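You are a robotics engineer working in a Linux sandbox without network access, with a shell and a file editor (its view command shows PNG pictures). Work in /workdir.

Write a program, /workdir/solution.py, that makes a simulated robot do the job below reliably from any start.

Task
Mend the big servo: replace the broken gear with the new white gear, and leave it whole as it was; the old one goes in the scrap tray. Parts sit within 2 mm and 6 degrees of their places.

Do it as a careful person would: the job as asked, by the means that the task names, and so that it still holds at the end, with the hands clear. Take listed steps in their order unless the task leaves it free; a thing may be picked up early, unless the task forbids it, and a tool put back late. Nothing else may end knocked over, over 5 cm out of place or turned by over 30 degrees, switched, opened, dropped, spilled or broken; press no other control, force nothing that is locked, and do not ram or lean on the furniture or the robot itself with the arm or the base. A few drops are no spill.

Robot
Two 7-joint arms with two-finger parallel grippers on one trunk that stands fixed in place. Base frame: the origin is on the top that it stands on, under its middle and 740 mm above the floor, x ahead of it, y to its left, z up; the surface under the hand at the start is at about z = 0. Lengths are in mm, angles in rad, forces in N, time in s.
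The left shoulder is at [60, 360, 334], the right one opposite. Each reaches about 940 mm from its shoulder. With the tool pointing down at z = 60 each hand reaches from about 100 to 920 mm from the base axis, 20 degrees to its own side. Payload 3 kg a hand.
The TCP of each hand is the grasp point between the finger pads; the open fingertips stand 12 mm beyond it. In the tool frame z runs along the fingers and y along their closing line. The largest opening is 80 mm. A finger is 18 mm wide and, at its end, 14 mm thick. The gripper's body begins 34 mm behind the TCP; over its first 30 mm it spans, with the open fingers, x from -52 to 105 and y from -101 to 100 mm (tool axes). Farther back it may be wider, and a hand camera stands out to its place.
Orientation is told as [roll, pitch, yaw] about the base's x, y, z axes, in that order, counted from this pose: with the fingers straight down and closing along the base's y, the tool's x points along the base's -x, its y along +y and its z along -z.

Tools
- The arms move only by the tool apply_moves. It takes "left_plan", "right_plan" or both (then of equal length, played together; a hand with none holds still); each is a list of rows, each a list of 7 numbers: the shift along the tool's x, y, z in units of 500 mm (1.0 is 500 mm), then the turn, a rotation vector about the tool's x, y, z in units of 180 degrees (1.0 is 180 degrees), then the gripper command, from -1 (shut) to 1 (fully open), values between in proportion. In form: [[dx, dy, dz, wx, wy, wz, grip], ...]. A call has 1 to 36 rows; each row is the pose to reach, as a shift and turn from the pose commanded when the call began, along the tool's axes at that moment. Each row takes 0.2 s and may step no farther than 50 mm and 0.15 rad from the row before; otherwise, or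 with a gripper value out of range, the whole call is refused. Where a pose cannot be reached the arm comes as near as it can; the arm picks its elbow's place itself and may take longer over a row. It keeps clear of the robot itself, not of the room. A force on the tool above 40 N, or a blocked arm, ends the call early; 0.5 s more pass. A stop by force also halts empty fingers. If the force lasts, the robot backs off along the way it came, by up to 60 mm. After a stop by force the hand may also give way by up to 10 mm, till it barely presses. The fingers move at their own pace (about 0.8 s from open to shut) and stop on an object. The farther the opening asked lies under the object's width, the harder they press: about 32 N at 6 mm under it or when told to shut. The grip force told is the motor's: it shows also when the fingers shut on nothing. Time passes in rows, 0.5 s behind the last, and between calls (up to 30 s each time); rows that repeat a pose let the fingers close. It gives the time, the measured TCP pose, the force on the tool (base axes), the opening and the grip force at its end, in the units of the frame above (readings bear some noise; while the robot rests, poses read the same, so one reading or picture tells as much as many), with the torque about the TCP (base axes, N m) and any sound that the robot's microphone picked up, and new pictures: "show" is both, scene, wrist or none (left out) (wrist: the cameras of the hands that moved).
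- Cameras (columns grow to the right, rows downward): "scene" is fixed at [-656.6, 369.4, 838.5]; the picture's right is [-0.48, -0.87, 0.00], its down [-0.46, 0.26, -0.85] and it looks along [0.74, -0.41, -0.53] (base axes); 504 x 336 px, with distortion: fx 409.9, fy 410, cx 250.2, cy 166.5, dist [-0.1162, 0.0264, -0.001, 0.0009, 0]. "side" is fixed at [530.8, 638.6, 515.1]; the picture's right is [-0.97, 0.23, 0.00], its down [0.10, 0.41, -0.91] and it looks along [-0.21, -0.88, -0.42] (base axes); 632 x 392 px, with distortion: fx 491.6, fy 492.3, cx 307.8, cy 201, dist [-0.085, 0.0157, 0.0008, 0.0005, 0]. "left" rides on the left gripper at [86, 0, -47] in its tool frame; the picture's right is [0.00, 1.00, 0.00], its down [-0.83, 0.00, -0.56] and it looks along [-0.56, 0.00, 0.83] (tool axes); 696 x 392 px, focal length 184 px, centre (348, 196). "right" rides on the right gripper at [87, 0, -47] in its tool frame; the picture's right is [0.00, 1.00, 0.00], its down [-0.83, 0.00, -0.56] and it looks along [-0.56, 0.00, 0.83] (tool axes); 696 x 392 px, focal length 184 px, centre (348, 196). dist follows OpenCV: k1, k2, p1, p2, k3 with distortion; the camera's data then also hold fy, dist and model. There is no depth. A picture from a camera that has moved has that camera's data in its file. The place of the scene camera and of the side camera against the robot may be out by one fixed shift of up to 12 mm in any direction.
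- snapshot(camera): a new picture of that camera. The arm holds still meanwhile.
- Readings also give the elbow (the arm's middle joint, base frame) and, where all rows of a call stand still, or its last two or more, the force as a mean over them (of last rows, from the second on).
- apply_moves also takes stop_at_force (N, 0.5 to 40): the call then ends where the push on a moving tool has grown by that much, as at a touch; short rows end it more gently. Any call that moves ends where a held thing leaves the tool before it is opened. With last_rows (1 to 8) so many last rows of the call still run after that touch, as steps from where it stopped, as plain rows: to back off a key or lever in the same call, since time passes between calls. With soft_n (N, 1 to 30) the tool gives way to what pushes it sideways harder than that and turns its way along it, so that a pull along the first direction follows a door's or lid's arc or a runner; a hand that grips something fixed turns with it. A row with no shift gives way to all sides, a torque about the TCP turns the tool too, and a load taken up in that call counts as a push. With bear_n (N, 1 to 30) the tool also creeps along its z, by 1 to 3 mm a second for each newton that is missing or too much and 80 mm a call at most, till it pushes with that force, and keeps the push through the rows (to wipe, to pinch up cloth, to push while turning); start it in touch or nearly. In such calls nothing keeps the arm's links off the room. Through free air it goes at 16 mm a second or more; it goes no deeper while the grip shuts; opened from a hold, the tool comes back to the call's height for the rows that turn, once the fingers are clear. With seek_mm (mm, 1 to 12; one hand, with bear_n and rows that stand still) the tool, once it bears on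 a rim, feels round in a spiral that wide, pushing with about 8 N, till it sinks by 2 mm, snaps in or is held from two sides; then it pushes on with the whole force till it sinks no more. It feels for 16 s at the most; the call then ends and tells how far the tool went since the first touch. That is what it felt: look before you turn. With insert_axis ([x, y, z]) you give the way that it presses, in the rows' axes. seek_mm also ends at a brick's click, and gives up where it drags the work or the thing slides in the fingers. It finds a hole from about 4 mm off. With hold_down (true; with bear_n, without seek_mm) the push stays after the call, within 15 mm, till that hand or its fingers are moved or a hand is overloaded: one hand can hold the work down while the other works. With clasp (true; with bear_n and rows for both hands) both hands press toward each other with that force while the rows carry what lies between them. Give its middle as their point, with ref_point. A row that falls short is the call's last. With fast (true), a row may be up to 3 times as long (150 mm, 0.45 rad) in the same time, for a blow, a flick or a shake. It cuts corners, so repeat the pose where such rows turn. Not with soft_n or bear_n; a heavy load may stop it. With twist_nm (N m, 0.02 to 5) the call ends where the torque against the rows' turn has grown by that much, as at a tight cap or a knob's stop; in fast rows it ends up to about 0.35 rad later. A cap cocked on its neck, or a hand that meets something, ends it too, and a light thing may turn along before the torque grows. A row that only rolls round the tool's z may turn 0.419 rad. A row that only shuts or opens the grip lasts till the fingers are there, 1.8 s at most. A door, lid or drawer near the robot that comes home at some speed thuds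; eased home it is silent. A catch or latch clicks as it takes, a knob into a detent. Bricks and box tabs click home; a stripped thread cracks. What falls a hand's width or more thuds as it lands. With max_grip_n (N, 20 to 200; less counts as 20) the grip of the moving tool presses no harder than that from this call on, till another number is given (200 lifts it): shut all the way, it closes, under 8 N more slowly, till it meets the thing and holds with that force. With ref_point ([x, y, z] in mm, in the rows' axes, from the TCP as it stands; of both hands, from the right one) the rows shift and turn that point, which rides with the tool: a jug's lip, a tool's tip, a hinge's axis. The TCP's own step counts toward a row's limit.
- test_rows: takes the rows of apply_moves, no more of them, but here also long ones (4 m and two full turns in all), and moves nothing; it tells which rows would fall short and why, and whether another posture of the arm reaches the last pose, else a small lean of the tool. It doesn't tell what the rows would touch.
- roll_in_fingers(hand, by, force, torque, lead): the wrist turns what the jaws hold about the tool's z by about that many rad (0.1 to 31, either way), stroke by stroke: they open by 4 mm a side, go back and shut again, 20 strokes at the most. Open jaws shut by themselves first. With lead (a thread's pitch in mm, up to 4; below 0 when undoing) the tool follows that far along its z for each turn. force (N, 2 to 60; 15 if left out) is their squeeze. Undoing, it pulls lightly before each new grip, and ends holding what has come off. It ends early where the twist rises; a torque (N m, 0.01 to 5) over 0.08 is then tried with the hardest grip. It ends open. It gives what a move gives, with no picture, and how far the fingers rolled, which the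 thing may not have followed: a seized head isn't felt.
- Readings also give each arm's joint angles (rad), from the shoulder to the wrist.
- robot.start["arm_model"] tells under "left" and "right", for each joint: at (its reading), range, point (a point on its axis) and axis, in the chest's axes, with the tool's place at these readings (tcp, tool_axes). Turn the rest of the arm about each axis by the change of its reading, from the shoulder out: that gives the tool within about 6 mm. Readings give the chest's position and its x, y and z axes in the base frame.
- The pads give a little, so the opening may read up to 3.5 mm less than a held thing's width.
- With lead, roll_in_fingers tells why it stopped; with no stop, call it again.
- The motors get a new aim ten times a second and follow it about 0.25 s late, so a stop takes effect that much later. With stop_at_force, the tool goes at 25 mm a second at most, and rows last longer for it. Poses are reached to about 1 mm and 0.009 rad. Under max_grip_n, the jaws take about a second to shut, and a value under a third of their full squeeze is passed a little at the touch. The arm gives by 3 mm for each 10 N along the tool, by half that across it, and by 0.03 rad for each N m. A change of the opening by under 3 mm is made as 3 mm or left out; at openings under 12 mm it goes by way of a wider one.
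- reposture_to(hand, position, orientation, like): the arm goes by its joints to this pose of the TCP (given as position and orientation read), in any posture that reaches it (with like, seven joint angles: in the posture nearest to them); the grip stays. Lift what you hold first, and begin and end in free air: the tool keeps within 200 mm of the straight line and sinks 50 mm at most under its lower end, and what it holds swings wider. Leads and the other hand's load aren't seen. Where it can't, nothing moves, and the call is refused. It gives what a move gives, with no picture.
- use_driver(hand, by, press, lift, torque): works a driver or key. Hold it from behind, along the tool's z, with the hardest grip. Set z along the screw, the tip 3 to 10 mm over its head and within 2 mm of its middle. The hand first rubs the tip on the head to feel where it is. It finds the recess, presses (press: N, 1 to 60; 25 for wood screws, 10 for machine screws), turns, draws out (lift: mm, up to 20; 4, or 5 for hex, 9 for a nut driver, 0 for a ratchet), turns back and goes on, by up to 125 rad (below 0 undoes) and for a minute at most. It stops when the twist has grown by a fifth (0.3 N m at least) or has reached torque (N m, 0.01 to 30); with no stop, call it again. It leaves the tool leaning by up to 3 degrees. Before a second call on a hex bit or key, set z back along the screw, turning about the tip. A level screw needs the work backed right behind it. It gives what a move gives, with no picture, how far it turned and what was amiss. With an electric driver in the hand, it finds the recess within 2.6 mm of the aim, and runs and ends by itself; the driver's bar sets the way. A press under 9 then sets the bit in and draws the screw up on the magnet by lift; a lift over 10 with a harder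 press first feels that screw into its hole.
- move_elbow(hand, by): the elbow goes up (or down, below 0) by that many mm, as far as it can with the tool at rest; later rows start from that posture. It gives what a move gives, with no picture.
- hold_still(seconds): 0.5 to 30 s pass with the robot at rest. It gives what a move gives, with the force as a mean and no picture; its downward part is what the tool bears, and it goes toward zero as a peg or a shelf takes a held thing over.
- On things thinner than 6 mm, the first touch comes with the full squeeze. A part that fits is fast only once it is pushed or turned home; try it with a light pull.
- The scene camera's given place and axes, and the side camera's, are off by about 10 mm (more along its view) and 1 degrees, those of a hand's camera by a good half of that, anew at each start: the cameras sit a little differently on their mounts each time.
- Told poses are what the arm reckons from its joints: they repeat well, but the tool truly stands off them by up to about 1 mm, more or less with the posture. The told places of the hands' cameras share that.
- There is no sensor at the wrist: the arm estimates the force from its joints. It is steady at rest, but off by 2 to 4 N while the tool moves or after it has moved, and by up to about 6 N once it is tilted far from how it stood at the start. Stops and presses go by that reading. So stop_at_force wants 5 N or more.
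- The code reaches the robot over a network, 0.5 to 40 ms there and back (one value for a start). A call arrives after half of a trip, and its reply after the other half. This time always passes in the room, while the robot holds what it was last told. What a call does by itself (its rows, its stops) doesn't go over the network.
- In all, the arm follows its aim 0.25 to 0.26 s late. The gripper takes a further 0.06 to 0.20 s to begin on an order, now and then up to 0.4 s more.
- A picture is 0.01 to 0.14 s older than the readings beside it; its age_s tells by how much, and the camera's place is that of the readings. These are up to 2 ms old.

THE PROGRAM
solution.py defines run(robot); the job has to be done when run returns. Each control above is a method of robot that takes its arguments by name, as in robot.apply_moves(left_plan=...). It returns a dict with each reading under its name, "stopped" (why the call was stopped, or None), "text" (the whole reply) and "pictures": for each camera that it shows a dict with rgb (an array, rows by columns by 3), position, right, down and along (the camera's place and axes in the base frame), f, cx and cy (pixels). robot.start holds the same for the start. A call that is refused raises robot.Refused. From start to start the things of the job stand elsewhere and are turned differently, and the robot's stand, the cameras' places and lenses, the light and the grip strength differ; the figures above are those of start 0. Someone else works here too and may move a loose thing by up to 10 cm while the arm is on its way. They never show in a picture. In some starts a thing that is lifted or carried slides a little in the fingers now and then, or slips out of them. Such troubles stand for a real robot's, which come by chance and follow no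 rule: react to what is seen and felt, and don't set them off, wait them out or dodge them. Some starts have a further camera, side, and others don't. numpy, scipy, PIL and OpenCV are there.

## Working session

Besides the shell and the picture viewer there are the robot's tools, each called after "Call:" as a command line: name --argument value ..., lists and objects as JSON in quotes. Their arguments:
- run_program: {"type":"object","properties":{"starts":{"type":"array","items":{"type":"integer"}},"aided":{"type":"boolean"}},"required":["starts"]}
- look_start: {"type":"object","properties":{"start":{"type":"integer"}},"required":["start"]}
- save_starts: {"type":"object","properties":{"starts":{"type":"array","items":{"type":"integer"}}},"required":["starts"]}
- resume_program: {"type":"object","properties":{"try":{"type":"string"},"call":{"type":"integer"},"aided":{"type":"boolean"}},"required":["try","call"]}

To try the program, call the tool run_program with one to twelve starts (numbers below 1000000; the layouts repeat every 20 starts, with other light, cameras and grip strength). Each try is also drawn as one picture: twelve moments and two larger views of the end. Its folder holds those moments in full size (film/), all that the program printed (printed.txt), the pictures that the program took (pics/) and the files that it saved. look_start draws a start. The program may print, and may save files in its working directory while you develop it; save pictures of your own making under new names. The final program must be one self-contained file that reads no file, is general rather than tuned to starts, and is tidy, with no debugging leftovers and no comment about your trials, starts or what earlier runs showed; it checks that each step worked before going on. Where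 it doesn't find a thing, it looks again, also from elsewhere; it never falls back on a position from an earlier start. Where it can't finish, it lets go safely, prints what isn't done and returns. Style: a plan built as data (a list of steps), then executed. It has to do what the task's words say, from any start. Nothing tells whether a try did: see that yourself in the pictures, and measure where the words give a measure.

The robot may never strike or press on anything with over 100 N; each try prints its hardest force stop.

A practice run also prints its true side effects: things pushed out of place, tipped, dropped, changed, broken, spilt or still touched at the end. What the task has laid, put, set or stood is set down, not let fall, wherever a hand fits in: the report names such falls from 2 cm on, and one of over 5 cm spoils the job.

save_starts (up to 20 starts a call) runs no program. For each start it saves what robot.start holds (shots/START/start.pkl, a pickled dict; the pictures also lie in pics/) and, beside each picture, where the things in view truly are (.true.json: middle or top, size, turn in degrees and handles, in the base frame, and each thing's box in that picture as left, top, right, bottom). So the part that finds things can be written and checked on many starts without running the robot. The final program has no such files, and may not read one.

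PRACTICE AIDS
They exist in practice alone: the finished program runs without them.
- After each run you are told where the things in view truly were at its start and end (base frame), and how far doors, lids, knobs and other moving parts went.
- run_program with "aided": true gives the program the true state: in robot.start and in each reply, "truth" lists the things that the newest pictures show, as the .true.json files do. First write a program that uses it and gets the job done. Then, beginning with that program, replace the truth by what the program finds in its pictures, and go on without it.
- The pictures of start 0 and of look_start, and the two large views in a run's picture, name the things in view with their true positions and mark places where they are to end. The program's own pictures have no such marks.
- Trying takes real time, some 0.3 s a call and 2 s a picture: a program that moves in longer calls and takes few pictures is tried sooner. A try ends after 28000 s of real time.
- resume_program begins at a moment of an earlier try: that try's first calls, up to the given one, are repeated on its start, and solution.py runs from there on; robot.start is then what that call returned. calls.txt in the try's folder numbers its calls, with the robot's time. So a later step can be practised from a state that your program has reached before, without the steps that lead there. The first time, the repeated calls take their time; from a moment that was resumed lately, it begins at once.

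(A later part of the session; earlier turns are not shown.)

```bash
cd /workdir; cat src/a_head.py src/b_hand.py
```

```text
"""Mend the big servo: swap its broken gear for the new white one.

The right hand and its camera do the job; the left hand helps where the right one does not reach.
Lengths are in mm, angles in rad, forces in N. A pose is (x, y, z, tilt about x, tilt about y, yaw)
of a thing's underside; an aim is (position, axes) of a hand's tool.
"""
import contextlib
import itertools
import math
from dataclasses import dataclass

import cv2
import numpy as np
from scipy.optimize import least_squares
from scipy.spatial.transform import Rotation

X, Y, Z, TILT_X, TILT_Y, YAW = range(6)
UP = np.array([0.0, 0.0, 1.0])


class Trouble(Exception):
    """A step cannot be finished."""


class Setback(Trouble):
    """A step went wrong, but may be tried again."""


# ---------------------------------------------------------------- geometry

def turn(x=0.0, y=0.0, z=0.0):
    return Rotation.from_rotvec([x, y, z]).as_matrix()


def wrap(angle):
    return (angle + math.pi) % (2 * math.pi) - math.pi


def level_pose(x, y, z=0.0, yaw=0.0):
    return np.array([x, y, z, 0.0, 0.0, yaw])


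def axes_of(pose):
    return turn(pose[TILT_X], pose[TILT_Y]) @ turn(z=pose[YAW])


def placed(points, pose):
    return points @ axes_of(pose).T + pose[:3]


def within(points, pose, size):
    """Which points lie over a rectangle."""
    return (np.abs((points - pose[:3]) @ axes_of(pose))[..., :2] < np.array(size) / 2).all(-1)


def rings(radius, *heights, count=48):
    angle = np.linspace(0, 2 * math.pi, count, endpoint=False)
    return np.vstack([np.c_[radius * np.cos(angle), radius * np.sin(angle), np.full(count, z)] for z in heights])


def lattice(xs, ys, *zs):
    return np.stack(np.meshgrid(xs, ys, zs, indexing="ij"), -1).reshape(-1, 3).astype(float)


def slab(length, width, height, pitch=6.0):
    return lattice(*(np.linspace(-side / 2, side / 2, math.ceil(side / pitch) + 1) for side in (length, width)), height)


def frame(length, width, height):
    points = slab(length, width, height, 4.0)
    return points[(np.abs(points[:, 0]) > length / 2 - 1) | (np.abs(points[:, 1]) > width / 2 - 1)]


def rounded(length, width, radius, height):
    x, y = length / 2 - radius, width / 2 - radius
    return np.vstack([rings(radius, 0, count=16) + corner for corner in lattice((-x, x), (-y, y), height)])


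def grid_round(point, reach, pitch):
    span = np.arange(-reach, reach + pitch / 2, pitch)
    return lattice(span, span, 0).reshape(len(span), len(span), 3) + point


# ---------------------------------------------------------------- the hands

TOOL_DOWN = np.diag([-1.0, 1.0, -1.0])
FINGERTIP = 12.0                            # beyond the tool's point
CAMERA = np.array([87.0, 0.0, -47.0])       # in the tool's axes
GRIP_FORCE = 40
WRIST_HEIGHT = 207.0                        # behind the tool's point
NEAREST, FARTHEST = 270.0, 770.0            # of the wrist from the shoulder
SIDE_ROOM, FRONT_ROOM = 145.0, 560.0        # how far an arm may stand out beside and ahead of its shoulder
BALL = 55.0                                 # radius of the balls that stand for the elbow and the wrist
ROOM = 10.0                                 # kept round a hand on its way


def pointing(yaw, lean=0.0):
    """Tool axes that close across the given yaw; a lean above 0 lifts the camera's side."""
    return turn(z=yaw) @ turn(y=lean) @ TOOL_DOWN


def yaw_of(axes):
    return math.atan2(-axes[0, 1], axes[1, 1])


def raised(aim, by):
    return aim[0] + by * UP, aim[1]


class Arm:
    """The joints and links of one arm, after the robot's own model of them."""

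    def __init__(self, model, chest):
        self.zero, self.limits = np.array(model["at"]), np.array(model["range"])
        self.points, self.hinges = np.array(model["point"]) + chest, np.array(model["axis"])
        self.tool = np.array(model["tcp"]) + chest, np.array(model["tool_axes"]).T

    def skeleton(self, joints):
        """A point on the axis of each joint, these axes, and the tool's aim."""
        place, axes, points, hinges = np.zeros(3), np.eye(3), [], []
        spins = Rotation.from_rotvec(self.hinges * (joints - self.zero)[:, None]).as_matrix()
        for spin, point, hinge in zip(spins, self.points, self.hinges):
            points.append(place + axes @ point)
            hinges.append(axes @ hinge)
            place, axes = place + axes @ (point - spin @ point), axes @ spin
        return np.array(points), np.array(hinges), (place + axes @ self.tool[0], axes @ self.tool[1])

    def follow(self, joints, aims, swivel=True):
        """The joint angles at each aim, each time with the least change; the upper arm may be kept from swivelling."""
        for position, axes in aims:
            for _ in range(6):
                points, hinges, tool = self.skeleton(joints)
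                miss = np.r_[(position - tool[0]) / 1000, Rotation.from_matrix(axes @ tool[1].T).as_rotvec()]
                if np.linalg.norm(miss) < 0.002:
                    break
                rates = np.c_[np.cross(hinges, tool[0] - points) / 1000, hinges].T * [1, 1, swivel, 1, 1, 1, 1]
                joints = joints + rates.T @ np.linalg.solve(rates @ rates.T + 1e-3 * np.eye(6), miss)
            yield joints

    def to_upright(self, joints, aim):
        """The postures, a short step apart, that bring the elbow into the arm's plane while the tool stays."""
        count = round(abs(joints[2]) / 0.25 + 0.3)
        step = joints[2] / max(count, 1) * np.array([1, 0, -1, 0, 0, 0, 0])
        postures = [joints]
        for _ in range(count):
            postures += self.follow(postures[-1] + step, [aim], swivel=False)
        return postures

    def at_ease(self, joints, points=()):
        """Whether a posture is nearly upright, off the joints' stops, and clear of a side wall and some points."""
        (shoulder, _, _, elbow, _, wrist, _), hinges, _ = self.skeleton(joints)
        balls = np.array([elbow + 57 * hinges[3], elbow - 57 * hinges[3], (elbow + 2 * wrist) / 3,
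                          wrist, wrist - 60 * hinges[5]])
        return ((joints[:, None] - self.limits) * [1, -1] > 0.02).all() and abs(joints[2]) < 0.7 \
            and (np.sign(shoulder[Y]) * (balls - shoulder)[:, Y] + BALL < SIDE_ROOM).all() \
            and np.linalg.norm(balls[:, None] - np.reshape(points, (-1, 3)), axis=-1).min(initial=1000) > BALL + ROOM


class Hand:
    """One arm with its gripper and its camera."""

    def __init__(self, robot, side):
        self.robot, self.side, self.reply = robot, side, robot.start
        self.outward = 1 if side == "left" else -1
        self.arm = Arm(robot.start["arm_model"][side], robot.start["chest position"])
        self.shoulder = self.arm.points[0, :2]
        self.opening = min(80.0, self.width)
        self.aim = self.position, self.axes
        self.mount = np.zeros(6)    # shift and turn of the camera from its told place
        self.heard = ""

    @property
    def position(self):
        return np.array(self.reply[self.side + "_position"], float)

    @property
    def axes(self):
        return Rotation.from_euler("xyz", self.reply[self.side + "_orientation"]).as_matrix() @ TOOL_DOWN

    @property
    def joints(self):
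        return np.array(self.reply[self.side + "_joint angles"], float)

    @property
    def force(self):
        return np.array(self.reply[self.side + "_contact_force"], float)

    @property
    def width(self):
        return self.reply[self.side + "_gripper_width"]

    def polar(self, position, axes):
        """Radius and bearing from the shoulder, height, and the wrist's turn from the middle of its range."""
        x, y = position[:2] - self.shoulder
        bearing = math.atan2(y, x)
        return np.array([math.hypot(x, y), bearing, position[2],
                         wrap(yaw_of(axes) - bearing + self.outward * math.pi / 4)])

    def leeway(self, point):
        """How far a point lies inside the area that the wrist can work over."""
        x, y = point[:2] - self.shoulder
        radius = math.hypot(x, y)
        return min(radius - NEAREST, FARTHEST - radius, FRONT_ROOM - x, SIDE_ROOM - 110 - self.outward * y)

    def comfortable(self, aim):
        """A quick judgement of whether the arm can work at an aim."""
        wrist = aim[0] - WRIST_HEIGHT * aim[1][:, Z]
        return self.leeway(wrist) > 0 and abs(self.polar(wrist, aim[1])[3]) < 2.75

    def path(self, start, goal, step):
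        """Aims on the way to the goal: round the shoulder, and never past the wrist's stop."""
        first = self.polar(*start)
        change = self.polar(*goal) - first
        spin = change[1] + change[3]
        tip = Rotation.from_matrix(turn(z=-spin) @ goal[1] @ start[1].T).as_rotvec()
        length = math.hypot(change[0], change[2], change[1] * (first[0] + max(change[0], 0)))
        count = max(1, math.ceil(length / step), math.ceil((abs(spin) + np.linalg.norm(tip)) / 0.13))
        aims = []
        for share in np.arange(1, count + 1) / count:
            radius, bearing, z, _ = first + share * change
            position = np.r_[self.shoulder + radius * np.array([math.cos(bearing), math.sin(bearing)]), z]
            aims.append((position, turn(z=share * spin) @ turn(*share * tip) @ start[1]))
        return aims

    def rows(self, aims):
        position, axes = self.aim
        rows = [[*(p - position) @ axes / 500, *Rotation.from_matrix(axes.T @ a).as_rotvec() / math.pi,
                 self.opening / 40 - 1] for p, a in aims]
        return {self.side + "_plan": np.array(rows).tolist()}

    def reaches(self, aims, points):
        """Whether the arm can pass through some aims, clear of some points and of the robot itself."""
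        aims = aims[::-1][::max(2, math.ceil(len(aims) / 34))][::-1]
        postures = self.arm.follow(self.arm.to_upright(self.joints, self.aim)[-1], [self.aim, *aims], swivel=False)
        eases = [self.arm.at_ease(joints, points) for joints in postures]
        try:
            return eases[-1] and eases == sorted(eases) \
                and "every row is in reach" in self.robot.test_rows(**self.rows(aims))["text"]
        except self.robot.Refused:
            return False

    def play(self, aims, **limits):
        self.reply = self.robot.apply_moves(**self.rows(aims), **limits)
        self.heard += self.reply["text"]
        arrived = not self.reply["stopped"] and "out of reach" not in self.reply["text"] \
            and np.linalg.norm(aims[-1][0] - self.position) < 14
        self.aim = aims[-1] if arrived else (self.position, self.axes)
        return arrived

    def easy_stretch(self, aims):
        """How many of the aims the arm passes before its elbow has drifted too far."""
        return len(list(itertools.takewhile(self.arm.at_ease, self.arm.follow(self.joints, aims))))

    def raise_elbow(self):
        position, axes = self.aim
        orientation = Rotation.from_matrix(axes @ TOOL_DOWN).as_euler("xyz")
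        with contextlib.suppress(self.robot.Refused):
            for joints in self.arm.to_upright(self.joints, self.aim)[1:]:
                self.reply = self.robot.reposture_to(hand=self.side, position=position.tolist(),
                                                     orientation=orientation.tolist(), like=joints.tolist())

    def travel(self, aims):
        """Pass through some aims. False if the arm was stopped or fell short."""
        while aims:
            if not self.easy_stretch(aims[:1]):
                self.raise_elbow()
            count = max(1, self.easy_stretch(aims[:16]))
            if not self.play(aims[:count]):
                return False
            aims = aims[count:]
        return True

    def move(self, goal, step, **limits):
        aims = self.path(self.aim, goal, step)
        return all(self.play(aims[first:first + 22], **limits) for first in range(0, len(aims), 22))

    def rise(self, by, step=12.0):
        return self.move(raised(self.aim, by), step)

    def settle(self, goal):
        """Go to an aim close by in free air, and make up for what the joints stick."""
        arrived = self.move((self.aim[0] + goal[0] - self.position, goal[1] @ self.axes.T @ self.aim[1]), 3.0)
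        for _ in range(4):
            miss = goal[0] - self.position
            if not arrived or (np.abs(miss[:2]).max() < 0.2 and abs(miss[2]) < 0.4):
                break
            arrived = self.move((self.aim[0] + 0.8 * miss, self.aim[1]), 3.0)
        return arrived

    def lower(self, z):
        """Let the tool down in short steps until it is at z or something bears it; gives the height left."""
        sag, lag = self.position[Z] - self.aim[0][Z], 0.0
        while self.aim[0][Z] + sag > z + 0.1 or lag > 1.4:
            moved = self.rise(-1.0 if lag > 1 else max(-2.1, z - sag - self.aim[0][Z]), step=0.71)
            height = self.position[Z]
            lag = height - self.aim[0][Z] - sag
            if not moved or lag > 2.4:
                self.rise(lag)
                return height - z
        return 0.0

    def relax(self):
        """Stop pushing on what is held."""
        self.move((self.position, self.axes), 3.0)

    def set_jaws(self, opening):
        if opening != self.opening:
            self.opening = opening
            self.play([self.aim] * 3, max_grip_n=GRIP_FORCE)

    def look(self):
        return View(self.robot.snapshot(camera=self.side)["pictures"][self.side], self)
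```

```bash
cd /workdir; cat src/c_vision.py src/d_things.py
```

```text
# ---------------------------------------------------------------- seeing

COMPASS = rings(1.0, 0)[:, :2]


def balanced(rgb):
    """The picture with the colour of its largest plain area, the table, made grey."""
    pixels = rgb[::6, ::6].reshape(-1, 3).astype(float)
    pixels = pixels[pixels.sum(1) > 90]
    shares = pixels / pixels.sum(1, keepdims=True)
    cast = np.median(shares, 0)
    for spread in (0.03, 0.015):
        cast = shares[np.abs(shares - cast).max(1) < spread].mean(0)
    return np.maximum(rgb / (3 * cast), 1).astype(np.float32)


@dataclass(frozen=True)
class Tint:
    hue: float          # degrees
    spread: float
    saturation: float   # the least that counts

    def strength(self, rgb, zoom=1):
        """How strongly each pixel shows the colour; 0 where it does not."""
        smooth = cv2.GaussianBlur(rgb, (0, 0), 0.4 * zoom)
        hue, saturation, value = cv2.split(cv2.cvtColor(smooth + 1, cv2.COLOR_RGB2HSV))
        match = np.clip(2 - 2 * np.abs((hue - self.hue + 180) % 360 - 180) / self.spread, 0, 1)
        return np.where(saturation * match > self.saturation, saturation * value * match, 0).astype(np.float32)


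RED, ORANGE = Tint(-8, 22, 0.2), Tint(20, 12, 0.4)


@dataclass(frozen=True)
class Mark:
    """Round edges about a part's pin hole."""
    height: float
    radii: tuple        # below 0 where the inside is the darker side
    blur: float
    clear: float = 0.9  # how much of these edges shows in a good view


class View:
    """A picture of a hand's camera, with what is needed to relate it to the room."""

    def __init__(self, picture, hand):
        self.rgb, self.hand = balanced(picture["rgb"]), hand
        self.told_place = np.array(picture["position"], float)
        self.told_axes = np.array([picture["right"], picture["down"], picture["along"]], float).T
        self.focal, self.centre = picture["f"], np.array([picture["cx"], picture["cy"]], float)
        self.size = np.array(self.rgb.shape[1::-1])

    def camera(self):
        mount = self.hand.mount
        return self.told_place + self.told_axes @ mount[:3], self.told_axes @ turn(*mount[3:])

    def project(self, points):
        place, axes = self.camera()
        seen = (points - place) @ axes
        return self.centre + self.focal * seen[..., :2] / np.maximum(seen[..., 2:], 1e-3)

    def in_line(self, point, z):
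        """The point at height z that lies in line with the given one."""
        place = self.camera()[0]
        return point + (place - point) * (z - point[2]) / (place[2] - point[2])

    def sample(self, points):
        """The colours at a grid of points; black outside the picture."""
        pixels = self.project(points).astype(np.float32)
        return cv2.remap(self.rgb, pixels[..., 0], pixels[..., 1], cv2.INTER_LINEAR)

    def lightness(self, points, weights):
        return np.log((self.sample(points) @ weights).clip(0) + 25)

    def mark_scores(self, grid, mark, weights):
        """How well, up to about 1, the edges round each point of a level grid follow a mark."""
        pitch = grid[1, 0, 0] - grid[0, 0, 0]
        blur = mark.blur / pitch
        shown = cv2.erode((self.sample(grid).min(-1) > 0).astype(np.uint8), np.ones((2 * round(2 * blur) + 3,) * 2))
        slopes = np.array(np.gradient(cv2.GaussianBlur(self.lightness(grid, weights), (0, 0), blur), pitch))
        slopes *= shown / (np.linalg.norm(slopes, axis=0) + 0.025)
        size = math.ceil(np.abs(mark.radii).max() / pitch + 2 * blur)
        offsets = np.mgrid[-size:size + 1, -size:size + 1]
        distance = np.linalg.norm(offsets, axis=0)
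        bands = [np.sign(radius) * np.exp(-((distance - abs(radius) / pitch) / blur) ** 2) for radius in mark.radii]
        kernels = -offsets / distance.clip(1) * np.mean([band / abs(band.sum()) for band in bands], 0) / mark.clear
        return sum(cv2.filter2D(slope, -1, kernel, borderType=cv2.BORDER_CONSTANT)
                   for slope, kernel in zip(slopes, kernels))

    def find_mark(self, mark, weights, near, reach):
        """The middle of a mark within reach of a point, and its score."""
        grid = grid_round(near, reach + np.abs(mark.radii).max() + 3, 0.25)
        return peak(self.mark_scores(grid, mark, weights) * (np.linalg.norm(grid - near, axis=-1) < reach), grid)

    def outline(self, points, tint, slack):
        """How far the patch of a colour near these points extends in each direction; NaN where it is cut off."""
        expected = self.project(points)
        low = np.clip(expected.min(0) - slack, 0, self.size).astype(int)
        high = np.clip(expected.max(0) + slack, 0, self.size).astype(int)
        if (high - low).min() < 8:
            return None
        zoom = 3
        crop = cv2.resize(self.rgb[low[1]:high[1], low[0]:high[0]], None, fx=zoom, fy=zoom,
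                          interpolation=cv2.INTER_CUBIC)
        strength = tint.strength(crop, zoom)
        mask = strength > 0.45 * cv2.dilate(strength, np.ones((4 * zoom + 1,) * 2))
        mask = cv2.morphologyEx(mask.astype(np.uint8), cv2.MORPH_OPEN, np.ones((2 * zoom - 1,) * 2))
        edges = cv2.findContours(mask, cv2.RETR_EXTERNAL, cv2.CHAIN_APPROX_NONE)[0]
        area = cv2.contourArea(cv2.convexHull(expected.astype(np.float32))) * zoom ** 2
        edges = [(edge[:, 0] + 0.5) / zoom - 0.5 + low for edge in edges if cv2.contourArea(edge) > 0.3 * area]
        if not edges:
            return None
        edge = min(edges, key=lambda e: np.linalg.norm(e.mean(0) - expected.mean(0)))
        extent = edge @ COMPASS.T
        farthest = edge[extent.argmax(0)]
        whole = (farthest > low + 1).all(1) & (farthest < high - 2).all(1)
        return np.where(whole, extent.max(0), np.nan) if whole.mean() > 0.4 else None

    def misfit(self, points, outline):
        return ((self.project(points) @ COMPASS.T).max(0) - outline)[~np.isnan(outline)]


def peak(scores, grid):
    """Where on a grid the scores are highest, to a fraction of its pitch, and how high."""
    i, j = np.unravel_index(scores.argmax(), scores.shape)
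    near = np.s_[max(i - 3, 0):i + 4, max(j - 3, 0):j + 4]
    weights = np.exp(25 * (scores[near] / max(scores[i, j], 1e-6) - 1).clip(-5))
    return np.average(grid[near], (0, 1), weights), scores[i, j]


def crossing(views, points):
    """Where the lines of sight through some points meet, and by how much they miss."""
    rows, targets = [0.01 * np.eye(3)], [0.01 * points[0]]
    for view, point in zip(views, points):
        sight = point - view.camera()[0]
        rows.append(np.eye(3) - np.outer(sight, sight) / (sight @ sight))
        targets.append(rows[-1] @ point)
    point, miss, *_ = np.linalg.lstsq(np.vstack(rows), np.concatenate(targets), rcond=None)
    return point, math.sqrt(miss.sum())


def sightings(views, shape, pose, tint, slack):
    """The views that show a patch of this colour near a shape, each with its outline."""
    found = [(view, view.outline(placed(shape, pose), tint, slack)) for view in views]
    return [(view, outline) for view, outline in found if outline is not None]


def fit_pose(seen, shape, guess, free):
    """The pose in which a shape fills the sighted outlines best, and the pixels that are left over."""
    pose = guess.copy()

    def misfit(values):
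        pose[list(free)] = values[1:]
        points = placed(shape, pose)
        return np.concatenate([view.misfit(points, outline) + values[0] for view, outline in seen]
                              + [values[:1]])

    best = least_squares(misfit, np.r_[0.0, guess[list(free)]], loss="soft_l1", f_scale=0.4, x_scale="jac").x
    return pose, float(np.abs(misfit(best)).mean())


def fit_mount(hand, seen, shape, guess):
    """Set the camera's mount so that all sightings agree on one upright shape; gives its pose and the misfit."""
    pose = guess.copy()

    def misfit(values):
        hand.mount, pose[:2] = values[:6], values[6:8]
        points = placed(shape, pose)
        leash = values[:6] / [15, 15, 25, 0.015, 0.015, 0.015]
        return np.concatenate([view.misfit(points, outline) + values[8] for view, outline in seen]
                              + [leash, values[8:]])

    best = least_squares(misfit, np.r_[hand.mount, guess[:2], 0.0], loss="soft_l1", f_scale=0.4, x_scale="jac").x
    return pose, float(np.abs(misfit(best)).mean())


CELL = 2.0
TABLE = lattice(np.arange(20, 640, CELL), np.arange(-480, 440, CELL), 0).reshape(310, 460, 3)


def patches(mask, least, most):
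    """The patches of a mask over TABLE that have a fitting area, largest first, each as its points."""
    count, labels, stats, _ = cv2.connectedComponentsWithStats(mask.astype(np.uint8))
    areas = stats[:, cv2.CC_STAT_AREA] * CELL ** 2
    order = [i for i in np.argsort(-areas) if i > 0 and least < areas[i] < most]
    return [TABLE[labels == i] for i in order]


def box_round(points):
    """The level pose of the smallest rectangle round some points, its x along the longer side."""
    (x, y), (a, b), angle = cv2.minAreaRect(points[:, :2].astype(np.float32))
    return level_pose(x, y, yaw=math.radians(angle if a > b else angle + 90))


def mean_over(views, feature, z=0.0):
    """A feature of the colours at height z over TABLE, averaged over the views, less its usual value."""
    colours = [view.sample(TABLE + z * UP) for view in views]
    shown = [cv2.erode((c.sum(-1) > 0).astype(np.uint8), np.ones((3, 3))) for c in colours]
    total, count = sum(feature(c) * s for c, s in zip(colours, shown)), sum(shown)
    mean = total / np.maximum(count, 1)
    return np.where(count > 0, mean - np.median(mean[count > 0]), 0).astype(np.float32)


def find_edges(image, depth, yaws, least):
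    """The level pose at which a figure's edges step up most in an image over TABLE, or None.

    depth(x, y) tells how far a point lies inside the figure."""
    offsets = grid_round(np.zeros(3), 220, CELL)[..., :2]
    best_score, best = least, None
    for yaw in yaws:
        inside = depth(*np.moveaxis(offsets @ turn(z=yaw)[:2, :2], -1, 0))
        kernel = inside * np.exp(-(inside / 4) ** 2)
        kernel = np.where(kernel > 0, kernel / kernel.clip(min=0).sum(), -kernel / kernel.clip(max=0).sum())
        scores = cv2.filter2D(image, -1, kernel, borderType=cv2.BORDER_CONSTANT)
        point, score = peak(scores[30:-30], TABLE[30:-30])
        if score > best_score:
            best_score, best = score, level_pose(*point, yaw=yaw)
    return best


def bare_reach(views):
    """How far plain, empty table extends round each point of TABLE."""
    reaches = []
    for view in views:
        colours = view.sample(TABLE)
        light = cv2.GaussianBlur(np.log(colours + 15), (0, 0), 1.5)
        plain = (np.linalg.norm(np.gradient(light, axis=(0, 1)), axis=0).max(-1) < 0.04) \
            & (np.ptp(light, axis=-1) < 0.16) & (colours.min(-1) > 0)
        reaches.append(CELL * cv2.distanceTransform(plain.astype(np.uint8), cv2.DIST_L2, 3))
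    return np.max(reaches, 0)


def find_leaflet(views):
    """The foot of the leaning leaflet, x pointing away: a long step from the table to the paper."""
    light = mean_over(views, lambda rgb: np.log(rgb.mean(-1) + 10))
    return find_edges(light, lambda x, y: np.where(np.abs(y) < LEAFLET_WIDTH / 2, x, 0),
                      np.radians(np.arange(-40, 41, 1.0)), 0.15)


def find_mat(views):
    def greenness(rgb):
        return np.clip((rgb @ [-0.5, 1, -0.5]) / (rgb.mean(-1) + 10), -0.02, 0.1)

    return find_edges(mean_over(views, greenness, MAT_TOP),
                      lambda x, y: np.minimum(MAT_SIZE[0] / 2 - np.abs(x), MAT_SIZE[1] / 2 - np.abs(y)),
                      np.radians(np.arange(-90, 90, 1.5)), 0.03)


# ---------------------------------------------------------------- the things

PIN_TOP, SHAFT_TOP, MIDDLE_PIN = 70.5, 86.0, 19.0
LEAFLET_WIDTH, LEAFLET_HEIGHT = 420.0, 265.0
MAT_SIZE, MAT_TOP = (160.0, 150.0), 6.0
TRAY_FLOOR_SIZE, TRAY_FLOOR = (88.0, 68.0), 4.0

# Shapes, as points. The servo and its parts are reckoned from their pin holes, x toward the servo's far end.
TO_MIDDLE = np.array([17.0, 0.0, 0.0])
DISC = rings(17, 4, 10)
GEAR = np.vstack([rings(12.8, 0, 4, count=24), rings(6, 10, count=12)])
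OUTPUT_GEAR = np.vstack([rings(12.8, 0, 5, count=24), rings(9, 11, count=12), rings(4, 24, count=8)])
COVER = np.vstack([slab(64, 32, 29), slab(84, 28, 3)]) + TO_MIDDLE
CASE = np.vstack([np.vstack([slab(110, 56, 5), slab(84, 36, 25), slab(64, 32, 48)]) + TO_MIDDLE,
                  GEAR + [MIDDLE_PIN, 0, 48], lattice((0, MIDDLE_PIN), 0, PIN_TOP)])
TRAY = np.vstack([rounded(100, 80, 8, 20), rounded(92, 72, 6, 0)])
TRAY_WALL = np.vstack([frame(100, 80, 20), frame(90, 70, 12)])
MAT = np.vstack([frame(*MAT_SIZE, MAT_TOP)] + [np.vstack([rings(7, 14, count=16), 19 * UP]) + post
                                               for post in lattice((-56.5, 0, 56.5), (-50, 0, 50), 0)])
LEAFLET = np.array([[x, y, np.interp(x, (0, 130, 150, 205), (0, LEAFLET_HEIGHT + 3, LEAFLET_HEIGHT + 3, 0))]
                    for x in np.arange(0, 206, 5) for y in np.linspace(-0.52, 0.52, 32) * LEAFLET_WIDTH])
ROBOT = np.vstack([rings(70, 50, count=24)] + [rings(95, 50, count=24) + [45, y, 0] for y in (-360, 360)])

# Weights of red, green and blue that make a part stand out.
GREYNESS, WHITENESS, COOLNESS, WARMTH, REDNESS, BLUENESS = np.array(
    [[0.33, 0.34, 0.33], [0, 0.3, 0.7], [-0.5, 0.5, 1], [1, 0.3, -0.3], [1, -1.6, 0.6], [-1.5, 0, 1.5]])
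RIM, SMEARED_RIM, PIN_HOLE = Mark(3, (12.8,), 0.9), Mark(3, (13,), 0.6), Mark(10, (-1.9,), 0.5)

# Light and dark points that tell how a part is turned.
DISC_HOLES = np.vstack([rings(radius, 10, count=8) for radius in (10.5, 14)])
DISC_PATTERN = DISC_HOLES @ turn(z=math.pi / 8), DISC_HOLES
COVER_PATTERN = tuple(lattice(np.arange(10, 46, 1.5), np.outer((-1, 1), ys), 29) for ys in ((14, 15.3), (16.7, 18)))


@dataclass(frozen=True)
class Grip:
    width: float        # between the jaws
    height: float       # of the tool's point over the underside
    along: float = 0.0


PINION, WHEEL = Grip(10.5, 17.1), Grip(24.5, 10.0)


@dataclass(eq=False)
class Part:
    name: str
    shape: np.ndarray
    weights: np.ndarray
    marks: tuple            # the wide one first, the exact one last
    grip: Grip
    seat: float             # height of its underside on the servo
    entry: float = PIN_TOP  # height of its underside at which it meets its pin or shaft
    pin: float = 0.0        # along the servo
    snaps: bool = False
    boxy: bool = False      # can only be held across its width
    pattern: tuple = None
    seated: bool = True
    home: np.ndarray = None
    pose: np.ndarray = None

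    @property
    def tilted(self):
        return self.pose[[TILT_X, TILT_Y]].any()


def make_parts():
    return {part.name: part for part in (
        Part("disc", DISC, REDNESS, (Mark(7, (17,), 0.9), Mark(10, (-1.2,), 0.5)), Grip(33, 14), 79, SHAFT_TOP,
             snaps=True, pattern=DISC_PATTERN),
        Part("cover", COVER, BLUENESS, (Mark(29, (-5.4,), 0.7),), Grip(31.4, 24, TO_MIDDLE[X]), 48, SHAFT_TOP,
             snaps=True, boxy=True, pattern=COVER_PATTERN),
        Part("output gear", OUTPUT_GEAR, GREYNESS, (Mark(11, (6.6, -7.8, 9), 0.4, 0.6),), Grip(8.3, 25), 62),
        Part("brass gear", GEAR, WARMTH, (RIM, PIN_HOLE), PINION, 57.5, pin=MIDDLE_PIN),
        Part("broken gear", GEAR, COOLNESS, (SMEARED_RIM, PIN_HOLE), PINION, 53),
        Part("white gear", GEAR, WHITENESS, (RIM, PIN_HOLE), PINION, 53, seated=False))}


def heading(views, part, pose):
    """The yaw at which a part's pattern shows best; of those that look alike, the one nearest to the pose's."""
    span = 180 if part.boxy else 22.5
    yaws = pose[YAW] + np.radians(np.arange(-span, span, 0.5))
    light, dark = (np.array([points @ turn(z=yaw).T for yaw in yaws]) + pose[:3] for points in part.pattern)
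    contrast = sum((view.lightness(light, part.weights) - view.lightness(dark, part.weights)).mean(1) for view in views)
    return peak(contrast[:, None], yaws[:, None, None])[0][0]


def likeliest(view, part, middle, reach, ruled_out):
    """The level pose round a point, and at its height, that looks most like a part, and its score."""
    grid = grid_round(middle, reach, 0.6)
    scores = [view.mark_scores(grid + mark.height * UP, mark, part.weights) for mark in part.marks]
    scores = np.mean(scores[:1] + [cv2.dilate(score, np.ones((11, 11))) for score in scores[1:]], 0)
    top = part.marks[-1].height
    for point in ruled_out:
        scores[np.linalg.norm(grid + top * UP - view.in_line(point, middle[Z] + top), axis=-1) < 8] = 0
    point, score = peak(scores, grid)
    return score, level_pose(*point, yaw=part.pose[YAW])


def measure(views, part, guess):
    """The pose of a part from close views of it, or None if it does not lie near the guess."""
    near, reach, middles = [guess[:3] + part.marks[0].height * UP] * len(views), 10.0, []
    for mark in part.marks:
        found = [view.find_mark(mark, part.weights, view.in_line(point, guess[Z] + mark.height), reach)
                 for view, point in zip(views, near)]
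        near, reach = [point for point, _ in found], 4.5
        middle, miss = crossing(views, near)
        if min(score for _, score in found) < 0.55 or miss > 1.5:
            return None
        middles.append(middle)
    pose = level_pose(0, 0, yaw=guess[YAW])
    if len(middles) > 1:
        x, y, _ = (middles[1] - middles[0]) / (part.marks[1].height - part.marks[0].height)
        if part.grip is PINION and math.hypot(x, y) > 0.17:
            pose[[TILT_X, TILT_Y]] = -y, x
    pose[:3] = middles[-1] - axes_of(pose)[:, 2] * part.marks[-1].height
    if part.pattern:
        pose[YAW] = heading(views, part, pose)
    return pose


def clearance(points, aim, opening, hold=None):
    """The least distance between some points and the hand, with what it holds and all that lies behind it."""
    jaw = opening / 2
    blocks = [(-9, 9, jaw, jaw + 14, FINGERTIP), (-12, 12, jaw, jaw + 28, -8),
              (-52, 52, -101, 101, -34), (0, 105, -35, 35, -34)]
    if hold is not None:
        blocks.append(hold.block)
    x, y, z = ((points - aim[0]) @ aim[1]).T
    y = np.abs(y)
    least = 1000.0
    for back, front, inner, outer, end in blocks:
        gaps = np.array([np.maximum(back - x, x - front), np.maximum(inner - y, y - outer), z - end])
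        least = np.min(np.linalg.norm(gaps.clip(min=0), axis=0) + gaps.max(0).clip(max=0), initial=least)
    return least


class Hold:
    """How a part sits between the jaws; a tilted one comes level when it is set down."""

    def __init__(self, part, grip, hand):
        self.part, self.grip = part, grip
        self.lean, self.height = math.asin(hand.aim[1][Z, X]), hand.position[Z] - part.pose[Z]
        self.makeshift = part.tilted or abs(self.lean) > 0.1    # good only for moving the part to a better spot
        yaw = part.pose[YAW] - yaw_of(hand.axes)
        self.axes = pointing(0, self.lean).T @ turn(z=round(yaw / math.pi) * math.pi if part.boxy else yaw)
        self.offset = (part.pose[:3] - hand.position) @ hand.axes * [1, 0, 1]
        x, y, z = np.abs(part.shape @ self.axes.T + self.offset).max(0)
        self.block = -x, x, -y, y, self.offset[Z] + (6 if self.makeshift else 0)

    def aim_for(self, pose):
        axes = axes_of(pose) @ self.axes.T
        return pose[:3] - axes @ self.offset, axes

    def pose_at(self, aim):
        x, y, _ = aim[1] @ self.axes[:, 0]
        return level_pose(*aim[0] + aim[1] @ self.offset, yaw=math.atan2(y, x))
```

```bash
cd /workdir; cat src/e_job.py
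```

```text
# ---------------------------------------------------------------- the job

OVERVIEW_HEIGHT = LEAFLET_HEIGHT + FINGERTIP + 15
OVERVIEWS = [(400, -130, math.pi / 2), (300, -30, 0.0), (250, 90, 0.0), (290, 200, math.pi / 2)]    # x, y, yaw
REST = np.array([480.0, 0.0, 120.0])    # from the shoulder

# Looks at the disc that fix the camera's mount: turn of the wrist, and where the disc lies in the tool's axes.
MOUNT_LOOKS = [(0, (65, 0, 80)), (0, (45, 45, 35)), (1.0, (70, -30, 45)), (1.0, (0, 0, 28)), (0, (0, 0, 28)),
               (0, (45, -45, 35)), (-1.2, (0, 0, 28)), (-1.2, (70, 30, 45)), (0, (87, 0, 45))]
SWINGS = (0, 0.5, -0.5, 1.0, -1.0, 1.6, -1.6, 2.1, -2.1, 2.6, -2.6, math.pi)
FEELS = ((0, 0), (0.9, 0), (-0.9, 0), (0, 0.9), (0, -0.9), (1.9, 0), (-1.9, 0))    # round a pin, along and across
LEANS = (0, 0.45, -0.25)
LOOKS = ((0, 0.2), (0.45, 0.1), (0.45, -0.3), (0, 0.6))     # lean of the tool, slant of the line of sight


class Job:
    def __init__(self, robot):
        self.hands = {side: Hand(robot, side) for side in ("right", "left")}
        self.hand = self.hands["right"]
        self.parts = make_parts()
        self.fixed = {"robot": ROBOT}
        self.servo = self.tray = self.mat = self.leaflet = self.bare = None
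        self.hold = None

    # -------- getting about

    def obstacles(self, but=None):
        held = self.hold.part if self.hold else None
        return np.vstack([*self.fixed.values(), *(placed(part.shape, part.pose) for part in self.parts.values()
                                                  if part.pose is not None and part not in (but, held))])

    def room(self, points, aim):
        return clearance(points, aim, self.hand.opening, self.hold)

    def route(self, start, goal):
        """Aims on the way to a goal, no higher than they have to be to pass over things."""
        hand, points = self.hand, self.obstacles()
        lowest = min(start[0][Z], goal[0][Z])
        aims = [(np.r_[start[0][:2], lowest], start[1])]
        aims += hand.path(aims[0], (np.r_[goal[0][:2], lowest], goal[1]), 25.0)
        needs = np.array([next((lift for lift in range(0, 300, 8) if self.room(points, raised(aim, lift)) > ROOM), 300)
                          for aim in aims], float)
        needs = np.maximum(needs, np.maximum(np.r_[needs[1:], 0], np.r_[0, needs[:-1]]))
        needs[[0, -1]] = np.maximum(needs[[0, -1]], [start[0][Z] - lowest, goal[0][Z] - lowest])
        index = np.arange(len(aims))
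        aims = [raised(aim, (needs - 25 * np.abs(index - i)).max()) for i, aim in enumerate(aims)]
        return hand.path(start, aims[0], 25.0) + aims[1:] + hand.path(aims[-1], goal, 25.0)

    def way(self, goal, *further):
        """A route that the arm can follow to a goal and on from there, or None.

        If the direct one will not do, the hand turns over the servo, where it has room."""
        hand = self.hand
        if not all(hand.comfortable(aim) for aim in (goal, *further)):
            return None
        onward = [aim for leg in zip((goal, *further), further) for aim in hand.path(*leg, 25.0)]
        detour = [] if self.servo is None else [(self.servo[:3] + [30, 30, 150], aim[1]) for aim in (hand.aim, goal)]
        for stops in ([hand.aim, goal], [hand.aim, *detour, goal]):
            aims = [aim for leg in zip(stops, stops[1:]) for aim in self.route(*leg)]
            if hand.reaches(aims + onward, self.fixed.get("leaflet", ())):
                return aims
        return None

    def go(self, goal):
        arrived = self.hand.travel(self.way(goal) or self.route(self.hand.aim, goal))
        self.check_hold()
        if not arrived:
            raise Setback(f"the {self.hand.side} hand was stopped on its way")

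    def use(self, side):
        if self.hand.side != side:
            self.rest()
            self.hand = self.hands[side]

    def rest(self):
        self.go((self.hand.arm.points[0] + REST, pointing(0)))

    def working_yaw(self):
        """The yaw at which the hand closes across the servo with its wrist most at ease."""
        return min(self.servo[YAW] + np.array([0, math.pi]),
                   key=lambda yaw: abs(self.hand.polar(self.servo[:3], pointing(yaw))[3]))

    def natural_yaw(self, part):
        """The yaw at which to take a part, so that it goes back on turned as it was."""
        return self.working_yaw() + part.pose[YAW] - part.home[YAW]

    # -------- learning the bench

    def survey(self):
        for hand in self.hands.values():
            hand.rise(max(0, OVERVIEW_HEIGHT - hand.aim[0][Z]))
        self.hand = self.hands["left"]
        self.use("right")
        views = []
        for x, y, yaw in OVERVIEWS:
            self.go((np.array([x, y, OVERVIEW_HEIGHT]), pointing(yaw)))
            views.append(self.hand.look())
        self.find_servo(views)
        self.learn_mount(views)
        self.mat, self.bare = find_mat(views), bare_reach(views)
        if self.mat is None or not self.find_tray(views):
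            raise Setback("the mat or the tray is not in sight")
        self.fixed["mat"] = placed(MAT, self.mat)

    def in_the_open(self, points):
        """Which points of the table are not under or behind the leaflet."""
        x, y, _ = np.moveaxis((points - self.leaflet[:3]) @ axes_of(self.leaflet), -1, 0)
        return (x < -4) | (np.abs(y) > LEAFLET_WIDTH / 2 + 1.2 * x)

    def place_leaflet(self, views):
        self.leaflet = find_leaflet(views)
        if self.leaflet is None:
            raise Setback("the leaflet is not in sight")
        self.fixed["leaflet"] = placed(LEAFLET, self.leaflet)

    def tinted(self, view, tint, least, most):
        return patches((tint.strength(view.sample(TABLE)) > 0) & self.in_the_open(TABLE), least, most)[:1]

    def find_servo(self, views):
        disc = self.parts["disc"]
        self.place_leaflet(views)
        spots = [view.in_line(patch.mean(0), disc.seat + 8) for view in views
                 for patch in self.tinted(view, RED, 900, 3500)]
        if len(spots) < 2:
            raise Setback("the servo is not in sight")
        guess = level_pose(*np.median(spots, 0)[:2], disc.seat)
        self.place_servo(views, fit_mount(self.hand, sightings(views, DISC, guess, RED, 25), DISC, guess)[0])
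        self.place_leaflet(views)

    def place_servo(self, views, disc_pose):
        disc, cover = self.parts["disc"], self.parts["cover"]
        x, y = disc_pose[:2]
        self.servo = level_pose(x, y, yaw=heading(views, cover, level_pose(x, y, cover.seat)))
        self.fixed["servo"] = placed(CASE, self.servo)
        for part in self.parts.values():
            part.home = level_pose(*placed(np.array([part.pin, 0, part.seat]), self.servo), self.servo[YAW])
            if part is disc:
                part.home[YAW] = heading(views, disc, part.home)
            if part.seated:
                part.pose = part.home

    def learn_mount(self, overviews):
        hand, pose = self.hand, self.parts["disc"].pose
        seen, views, misfit = sightings(overviews, DISC, pose, RED, 25), [], math.inf
        for swing, offset in MOUNT_LOOKS:
            axes = pointing(self.working_yaw() + swing)
            goal = pose[:3] + 10 * UP - axes @ offset, axes
            if self.room(self.obstacles(), goal) > ROOM and self.way(goal):
                self.go(goal)
                views.append(hand.look())
                seen += sightings(views[-1:], DISC, pose, RED, 35)
                pose, misfit = fit_mount(hand, seen, DISC, pose)
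        if len(views) < 3 or len(seen) < 5 or misfit > 1:
            raise Setback("the camera does not get a clear sight of the disc")
        self.place_servo(views, pose)

    def find_tray(self, views):
        found = [patch for view in views for patch in self.tinted(view, ORANGE, 4000, 16000)]
        guess = box_round(max(found, key=len)) if found else None
        seen = sightings(views, TRAY, guess, ORANGE, 15) if found else []
        if seen:
            self.tray = min((fit_pose(seen, TRAY, guess + level_pose(0, 0, yaw=yaw), (X, Y, YAW))
                             for yaw in (0, math.pi / 2)), key=lambda fit: fit[1])[0]
            self.fixed["tray"] = placed(TRAY_WALL, self.tray)
        return bool(seen)

    def find_new(self, name):
        part = self.parts[name]
        part.pose = level_pose(*self.mat[:2], MAT_TOP, part.home[YAW])
        self.locate(part, expected=False)

    # -------- finding parts

    def look_down(self, point, yaw, heights, shifts=(0,)):
        """Views from over a point, shifted sideways; none if the hand cannot get there."""
        points = self.obstacles()
        for (lean, slant), height, swing in itertools.product(LOOKS, heights, SWINGS):
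            axes = pointing(yaw + swing, lean)
            camera = point + turn(z=yaw + swing) @ [-slant * height, 0, height]
            goals = [(camera + axes @ ([0, shift * height, 0] - CAMERA), axes) for shift in shifts]
            if all(self.room(points, goal) > ROOM for goal in goals) and self.way(*goals):
                views = []
                for goal in goals:
                    self.go(goal)
                    views.append(self.hand.look())
                return views
        return []

    def inspect(self, part, guess):
        """Look closely where a part may lie. True if it is there; its pose is then known."""
        for _ in range(2):
            yaw = self.working_yaw() + guess[YAW] - part.home[YAW]
            views = self.look_down(guess[:3] + part.marks[-1].height * UP, yaw, (95, 120, 150), (-0.22, 0.22))
            pose = measure(views, part, guess) if views else None
            if pose is None:
                return False
            part.pose = pose
            if np.linalg.norm(pose[:3] - guess[:3]) < 7:
                break
            guess = pose
        return True

    def sits(self, part):
        """Whether a part shows on its pin, turned as it was."""
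        mark = part.marks[0]
        middle = part.home[:3] + mark.height * UP
        views = self.look_down(middle, self.working_yaw(), (95, 120, 150))
        if not views or (part.pattern and abs(wrap(heading(views, part, part.home) - part.home[YAW])) > 0.08):
            return False
        point, score = views[0].find_mark(mark, part.weights, middle, 6)
        return score > 0.4 and np.linalg.norm(point - middle) < 2

    def locate(self, part, expected=True):
        """Find a loose part: where it was last, then further and further round that place."""
        self.use("right")
        self.hand.set_jaws(80)
        if expected and self.inspect(part, part.pose):
            return
        last = part.pose[:3] * [1, 1, 0]
        ruled_out = [other.pose[:3] + other.marks[-1].height * UP for other in self.parts.values()
                     if other is not part and other.pose is not None]
        places = grid_round(last, 800, 100).reshape(-1, 3)
        places = places[self.in_the_open(places) & (places > TABLE[0, 0] - 1).all(1) & (places < TABLE[-1, -1] + 1).all(1)]
        for place in sorted(places, key=lambda place: np.linalg.norm(place - last)):
            for view in self.look_down(place, self.working_yaw(), (150, 180, 210)):
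                areas = [(place + z * UP, 160) for z in (0, MAT_TOP + 2)]
                if np.linalg.norm(place[:2] - self.servo[:2]) < 130:
                    areas += [(self.servo[:3] + z * UP, 75) for z in range(24, 90, 8)]
                score, guess = max((likeliest(view, part, *area, ruled_out) for area in areas), key=lambda fit: fit[0])
                scrapped = part.name == "white gear" and within(guess[:3], self.tray, TRAY_FLOOR_SIZE)
                if score > 0.65 and self.in_the_open(guess[:3]) and not scrapped:
                    if self.inspect(part, guess):
                        return
                    ruled_out.append(guess[:3] + part.marks[-1].height * UP)
        raise Trouble(f"the {part.name} is nowhere to be seen")

    # -------- holding

    def check_hold(self):
        if self.hold and abs(self.hand.width - self.hold.grip.width) > 2.5:
            part, under = self.hold.part, self.hold.pose_at(self.hand.aim)
            part.pose, self.hold = level_pose(*under[:2], yaw=under[YAW]), None
            raise Setback(f"the {part.name} slipped from the fingers")

    def choose_grip(self, part):
        """The grip, aim and opening that leave the hand most room round a part; None if it cannot get at it."""
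        grip = WHEEL if part.tilted else part.grip
        tip = placed(np.array([grip.along, 0, 0]), part.pose) + (grip.height - FINGERTIP) * UP
        if part.seated:
            return grip, (tip + FINGERTIP * UP, pointing(self.working_yaw())), grip.width + 12
        if part.tilted:
            tip += 2 * axes_of(part.pose)[:, 2] * [1, 1, 0]
            best = math.atan2(part.pose[TILT_Y], part.pose[TILT_X]) + math.pi / 2
            turns = [(best + half + skew, 0, 3 * abs(skew)) for half in (0, math.pi) for skew in np.arange(-2, 3) / 4]
        else:
            turns = [(self.natural_yaw(part) + skew, lean, 0.5 * abs(skew) + 30 * abs(lean)) for lean in LEANS
                     for skew in np.radians(np.arange(-180, 180, 180 if part.boxy else 15 if lean else 7.5))]
        points = self.obstacles(but=part)
        points = points[(np.linalg.norm(points[:, :2] - tip[:2], axis=1) < 300) & (points[:, Z] > tip[Z] - 0.5)]
        options = []
        for yaw, lean, cost in turns:
            axes = pointing(yaw, lean)
            aim = tip + 2.5 * abs(lean) * UP - axes @ [-15 * lean, 0, FINGERTIP], axes
            room, gap = max((min(clearance(points, aim, grip.width + 2 * gap), gap), gap) for gap in (6, 4))
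            options.append((cost - room, room, aim, grip.width + 2 * gap))
        for _, room, aim, opening in sorted(options, key=lambda option: option[0]):
            if room > 0 and self.way(raised(aim, 35), aim):
                return grip, aim, opening
        return None

    def take(self, part, grip, aim, opening):
        """Close on a part and lift it clear."""
        hand = self.hand
        self.go(raised(aim, 35))
        hand.set_jaws(opening)
        if not (hand.move(raised(aim, 14), 5.0, stop_at_force=10) and hand.settle(raised(aim, 12))
                and hand.lower(aim[0][Z]) < 2):
            raise Setback(f"the fingers do not get round the {part.name}")
        hand.set_jaws(0)
        if abs(hand.width - grip.width) > 2.5:
            raise Setback(f"the fingers missed the {part.name}")
        self.hold = Hold(part, grip, hand)
        lift, part.seated = part.entry + 10 - part.seat if part.seated else 25, False
        hand.rise(4, step=1.5) and hand.rise(lift - 4, step=6)
        self.check_hold()

    def fetch(self, part, side="right"):
        """End with a part level in the given hand; the other hand brings it within reach if need be."""
        other = "left" if side == "right" else "right"
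        for _ in range(3):
            if not part.seated:
                self.locate(part)
            for helper in (side, other):
                self.use(helper)
                choice = self.choose_grip(part)
                if choice:
                    break
            else:
                raise Setback(f"no hand gets at the {part.name}")
            self.take(part, *choice)
            if helper == side and not self.hold.makeshift:
                return
            self.set_down(self.free_spot({self.hand, self.hands[side], self.hands["right"]}))
        raise Setback(f"the {part.name} does not come to lie level within reach")

    def let_go(self, pose):
        part, width = self.hold.part, self.hold.grip.width
        part.pose, self.hold = pose, None
        self.hand.set_jaws(width + 9)
        self.hand.rise(35)

    def free_spot(self, hands=()):
        """An aim that puts the held part on the bare table, well within reach and with room round it."""
        hand, hold, hands = self.hand, self.hold, {self.hand, *hands}
        points = np.vstack([self.obstacles(), *(placed(part.shape, part.home) for part in self.parts.values())])
        tall = points[points[:, Z] > 40]
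        size = max(hold.block[:4])
        spots = TABLE[::10, ::10][self.bare[::10, ::10] > size + 20]
        options = []
        for spot in spots[self.in_the_open(spots) & ~within(spots, self.mat, MAT_SIZE)]:
            apart, from_tall = (np.linalg.norm(near[:, :2] - spot[:2], axis=1).min() - size for near in (points, tall))
            ease = min(80, from_tall - 30, spot[X] - 80, *(each.leeway(spot) for each in hands))
            cost = 0.07 * np.linalg.norm(spot[:2] - hand.position[:2]) - ease - min(apart, 45)
            for swing in SWINGS[:7] if apart > 25 and ease > 0 else ():
                aim = spot + max(hold.height, FINGERTIP + 0.7) * UP, pointing(self.working_yaw() + swing, hold.lean)
                options.append((cost + 8 * abs(swing), aim))
        for _, aim in sorted(options, key=lambda option: option[0]):
            if clearance(tall, aim, 80) > ROOM and self.way(raised(aim, 25), aim):
                return aim
        raise Trouble(f"there is no free spot for the {hold.part.name}")

    def set_down(self, aim):
        hand = self.hand
        self.go(raised(aim, 25))
        hand.move(raised(aim, 9), 5.0, stop_at_force=10)
        self.check_hold()
        left = hand.position[Z] - aim[0][Z]
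        if left < 12:
            left = hand.lower(aim[0][Z])
        self.check_hold()
        pose = self.hold.pose_at((hand.position, hand.axes))
        if left > 6:
            self.fixed[f"something at {pose[:2]}"] = placed(rings(15, 0), pose)
            raise Setback(f"something is in the way of the {self.hold.part.name}")
        self.let_go(pose)

    def recover(self):
        """After a setback: get the fingers clear, and empty."""
        hand = self.hand
        if self.hold is None:
            hand.set_jaws(max(hand.opening, min(hand.width + 14, 80)))
        hand.rise(40, step=8)
        self.check_hold()
        if self.hold:
            self.set_down(self.free_spot({self.hands["right"]}))

    # -------- the steps

    def take_off(self, name):
        self.fetch(self.parts[name])
        self.set_down(self.free_spot())

    def tray_aims(self, part, hand):
        """The aims at which a hand puts a part in the tray, those with most room first."""
        points = self.obstacles(but=part)
        aims = [(point, pointing(self.tray[YAW] + yaw)) for yaw in np.radians(np.arange(0, 360, 15))
                for point in placed(lattice((0, -12, 12), (0, -8, 8), TRAY_FLOOR + part.grip.height), self.tray)]
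        rooms = [(clearance(points, aim, part.grip.width + 9), aim) for aim in aims
                 if hand.comfortable(aim) and hand.leeway(aim[0]) > 25]
        return [aim for room, aim in sorted(rooms, key=lambda option: -option[0]) if room > 5]

    def in_tray(self, part):
        """Look where the tray stands, and whether a part lies in it."""
        self.use("right")
        self.hand.set_jaws(80)
        self.find_tray(self.look_down(self.tray[:3], self.working_yaw(), (170, 200), (-0.15, 0.15)))
        if part.seated:
            return False
        self.locate(part)
        return within(part.pose[:3], self.tray, TRAY_FLOOR_SIZE)

    def scrap(self, name):
        part = self.parts[name]
        if self.in_tray(part):
            return
        self.fetch(part, "right" if self.tray_aims(part, self.hand) else "left")
        aim = next((aim for aim in self.tray_aims(part, self.hand) if self.way(raised(aim, 25), aim)), None)
        if aim is None:
            raise Setback("the hand does not reach into the tray")
        self.set_down(aim)
        if not self.in_tray(part):
            raise Setback(f"the {name} is not in the tray")

    def put_on(self, name):
        part, hand = self.parts[name], self.hands["right"]
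        self.fetch(part)
        aim = self.hold.aim_for(part.home)
        if part.pattern is None or not self.way(raised(aim, 30), aim):
            yaw = self.working_yaw()
            if part.boxy:
                raise Trouble(f"the hand cannot turn the {name} the right way round")
            aim = part.home[:3] - pointing(yaw) @ self.hold.offset, pointing(yaw)
        over = raised(aim, part.entry - part.seat + 5)
        self.go(raised(over, 10))
        self.feel_on(part, aim, over)
        hand.relax()
        self.check_hold()
        self.let_go(part.home)
        hand.set_jaws(80)
        part.seated = self.sits(part)
        if not part.seated:
            raise Setback(f"the {name} does not sit in its place")

    def feel_on(self, part, aim, over):
        """Lower the held part on its pin, a little to one side or the other where it catches."""
        hand, stops = self.hand, []
        hand.heard = ""
        for along, across in FEELS:
            hand.settle((over[0] + axes_of(self.servo) @ [along, across, 0], over[1]))
            self.check_hold()
            left = hand.lower(aim[0][Z] + (1.5 if part.snaps else 0.3))
            # A part that has slid in the fingers comes home early, but at the same height each time.
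            slid = left < min(6.5, part.entry - part.seat - 3) and any(abs(left - stop) < 0.6 for stop in stops)
            if (left < (1.8 if part.snaps else 3.5) or slid) and (not part.snaps or self.press_home()):
                return
            stops.append(left)
            hand.rise(over[0][Z] - hand.position[Z], step=5)
            self.check_hold()
        raise Setback(f"the {part.name} does not go on its pin")

    def press_home(self):
        hand = self.hand
        for _ in range(12):
            if "snap" in hand.heard or hand.force[Z] > 32 or not hand.rise(-1.2, step=0.6):
                break
        return "snap" in hand.heard


PLAN = [
    ("survey the bench", Job.survey),
    ("find the white gear", Job.find_new, "white gear"),
    ("take the disc off", Job.take_off, "disc"),
    ("take the cover off", Job.take_off, "cover"),
    ("take the output gear off", Job.take_off, "output gear"),
    ("take the brass gear off", Job.take_off, "brass gear"),
    ("put the broken gear in the tray", Job.scrap, "broken gear"),
    ("put the white gear on", Job.put_on, "white gear"),
    ("put the brass gear back", Job.put_on, "brass gear"),
    ("put the output gear back", Job.put_on, "output gear"),
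    ("put the cover back", Job.put_on, "cover"),
    ("put the disc back", Job.put_on, "disc"),
    ("see that the broken gear is still in the tray", Job.scrap, "broken gear"),
    ("clear the hands", Job.rest),
]
TRIES = 6


def insist(job, step, arguments):
    """Do a step, and again after each setback."""
    for attempt in range(TRIES):
        try:
            if attempt:
                job.recover()
            return step(job, *arguments)
        except Setback as setback:
            print("setback:", setback)
    raise Trouble("too many setbacks")


def run(robot):
    job = Job(robot)
    for index, (title, step, *arguments) in enumerate(PLAN):
        try:
            insist(job, step, arguments)
        except (Trouble, robot.Refused) as trouble:
            print(f"Stopped: {trouble}. Not done:", "; ".join(title for title, *_ in PLAN[index:]))
            for last_step in (job.recover, job.rest):
                with contextlib.suppress(Trouble, robot.Refused):
                    last_step()
            return
    print("The servo is mended.")
```

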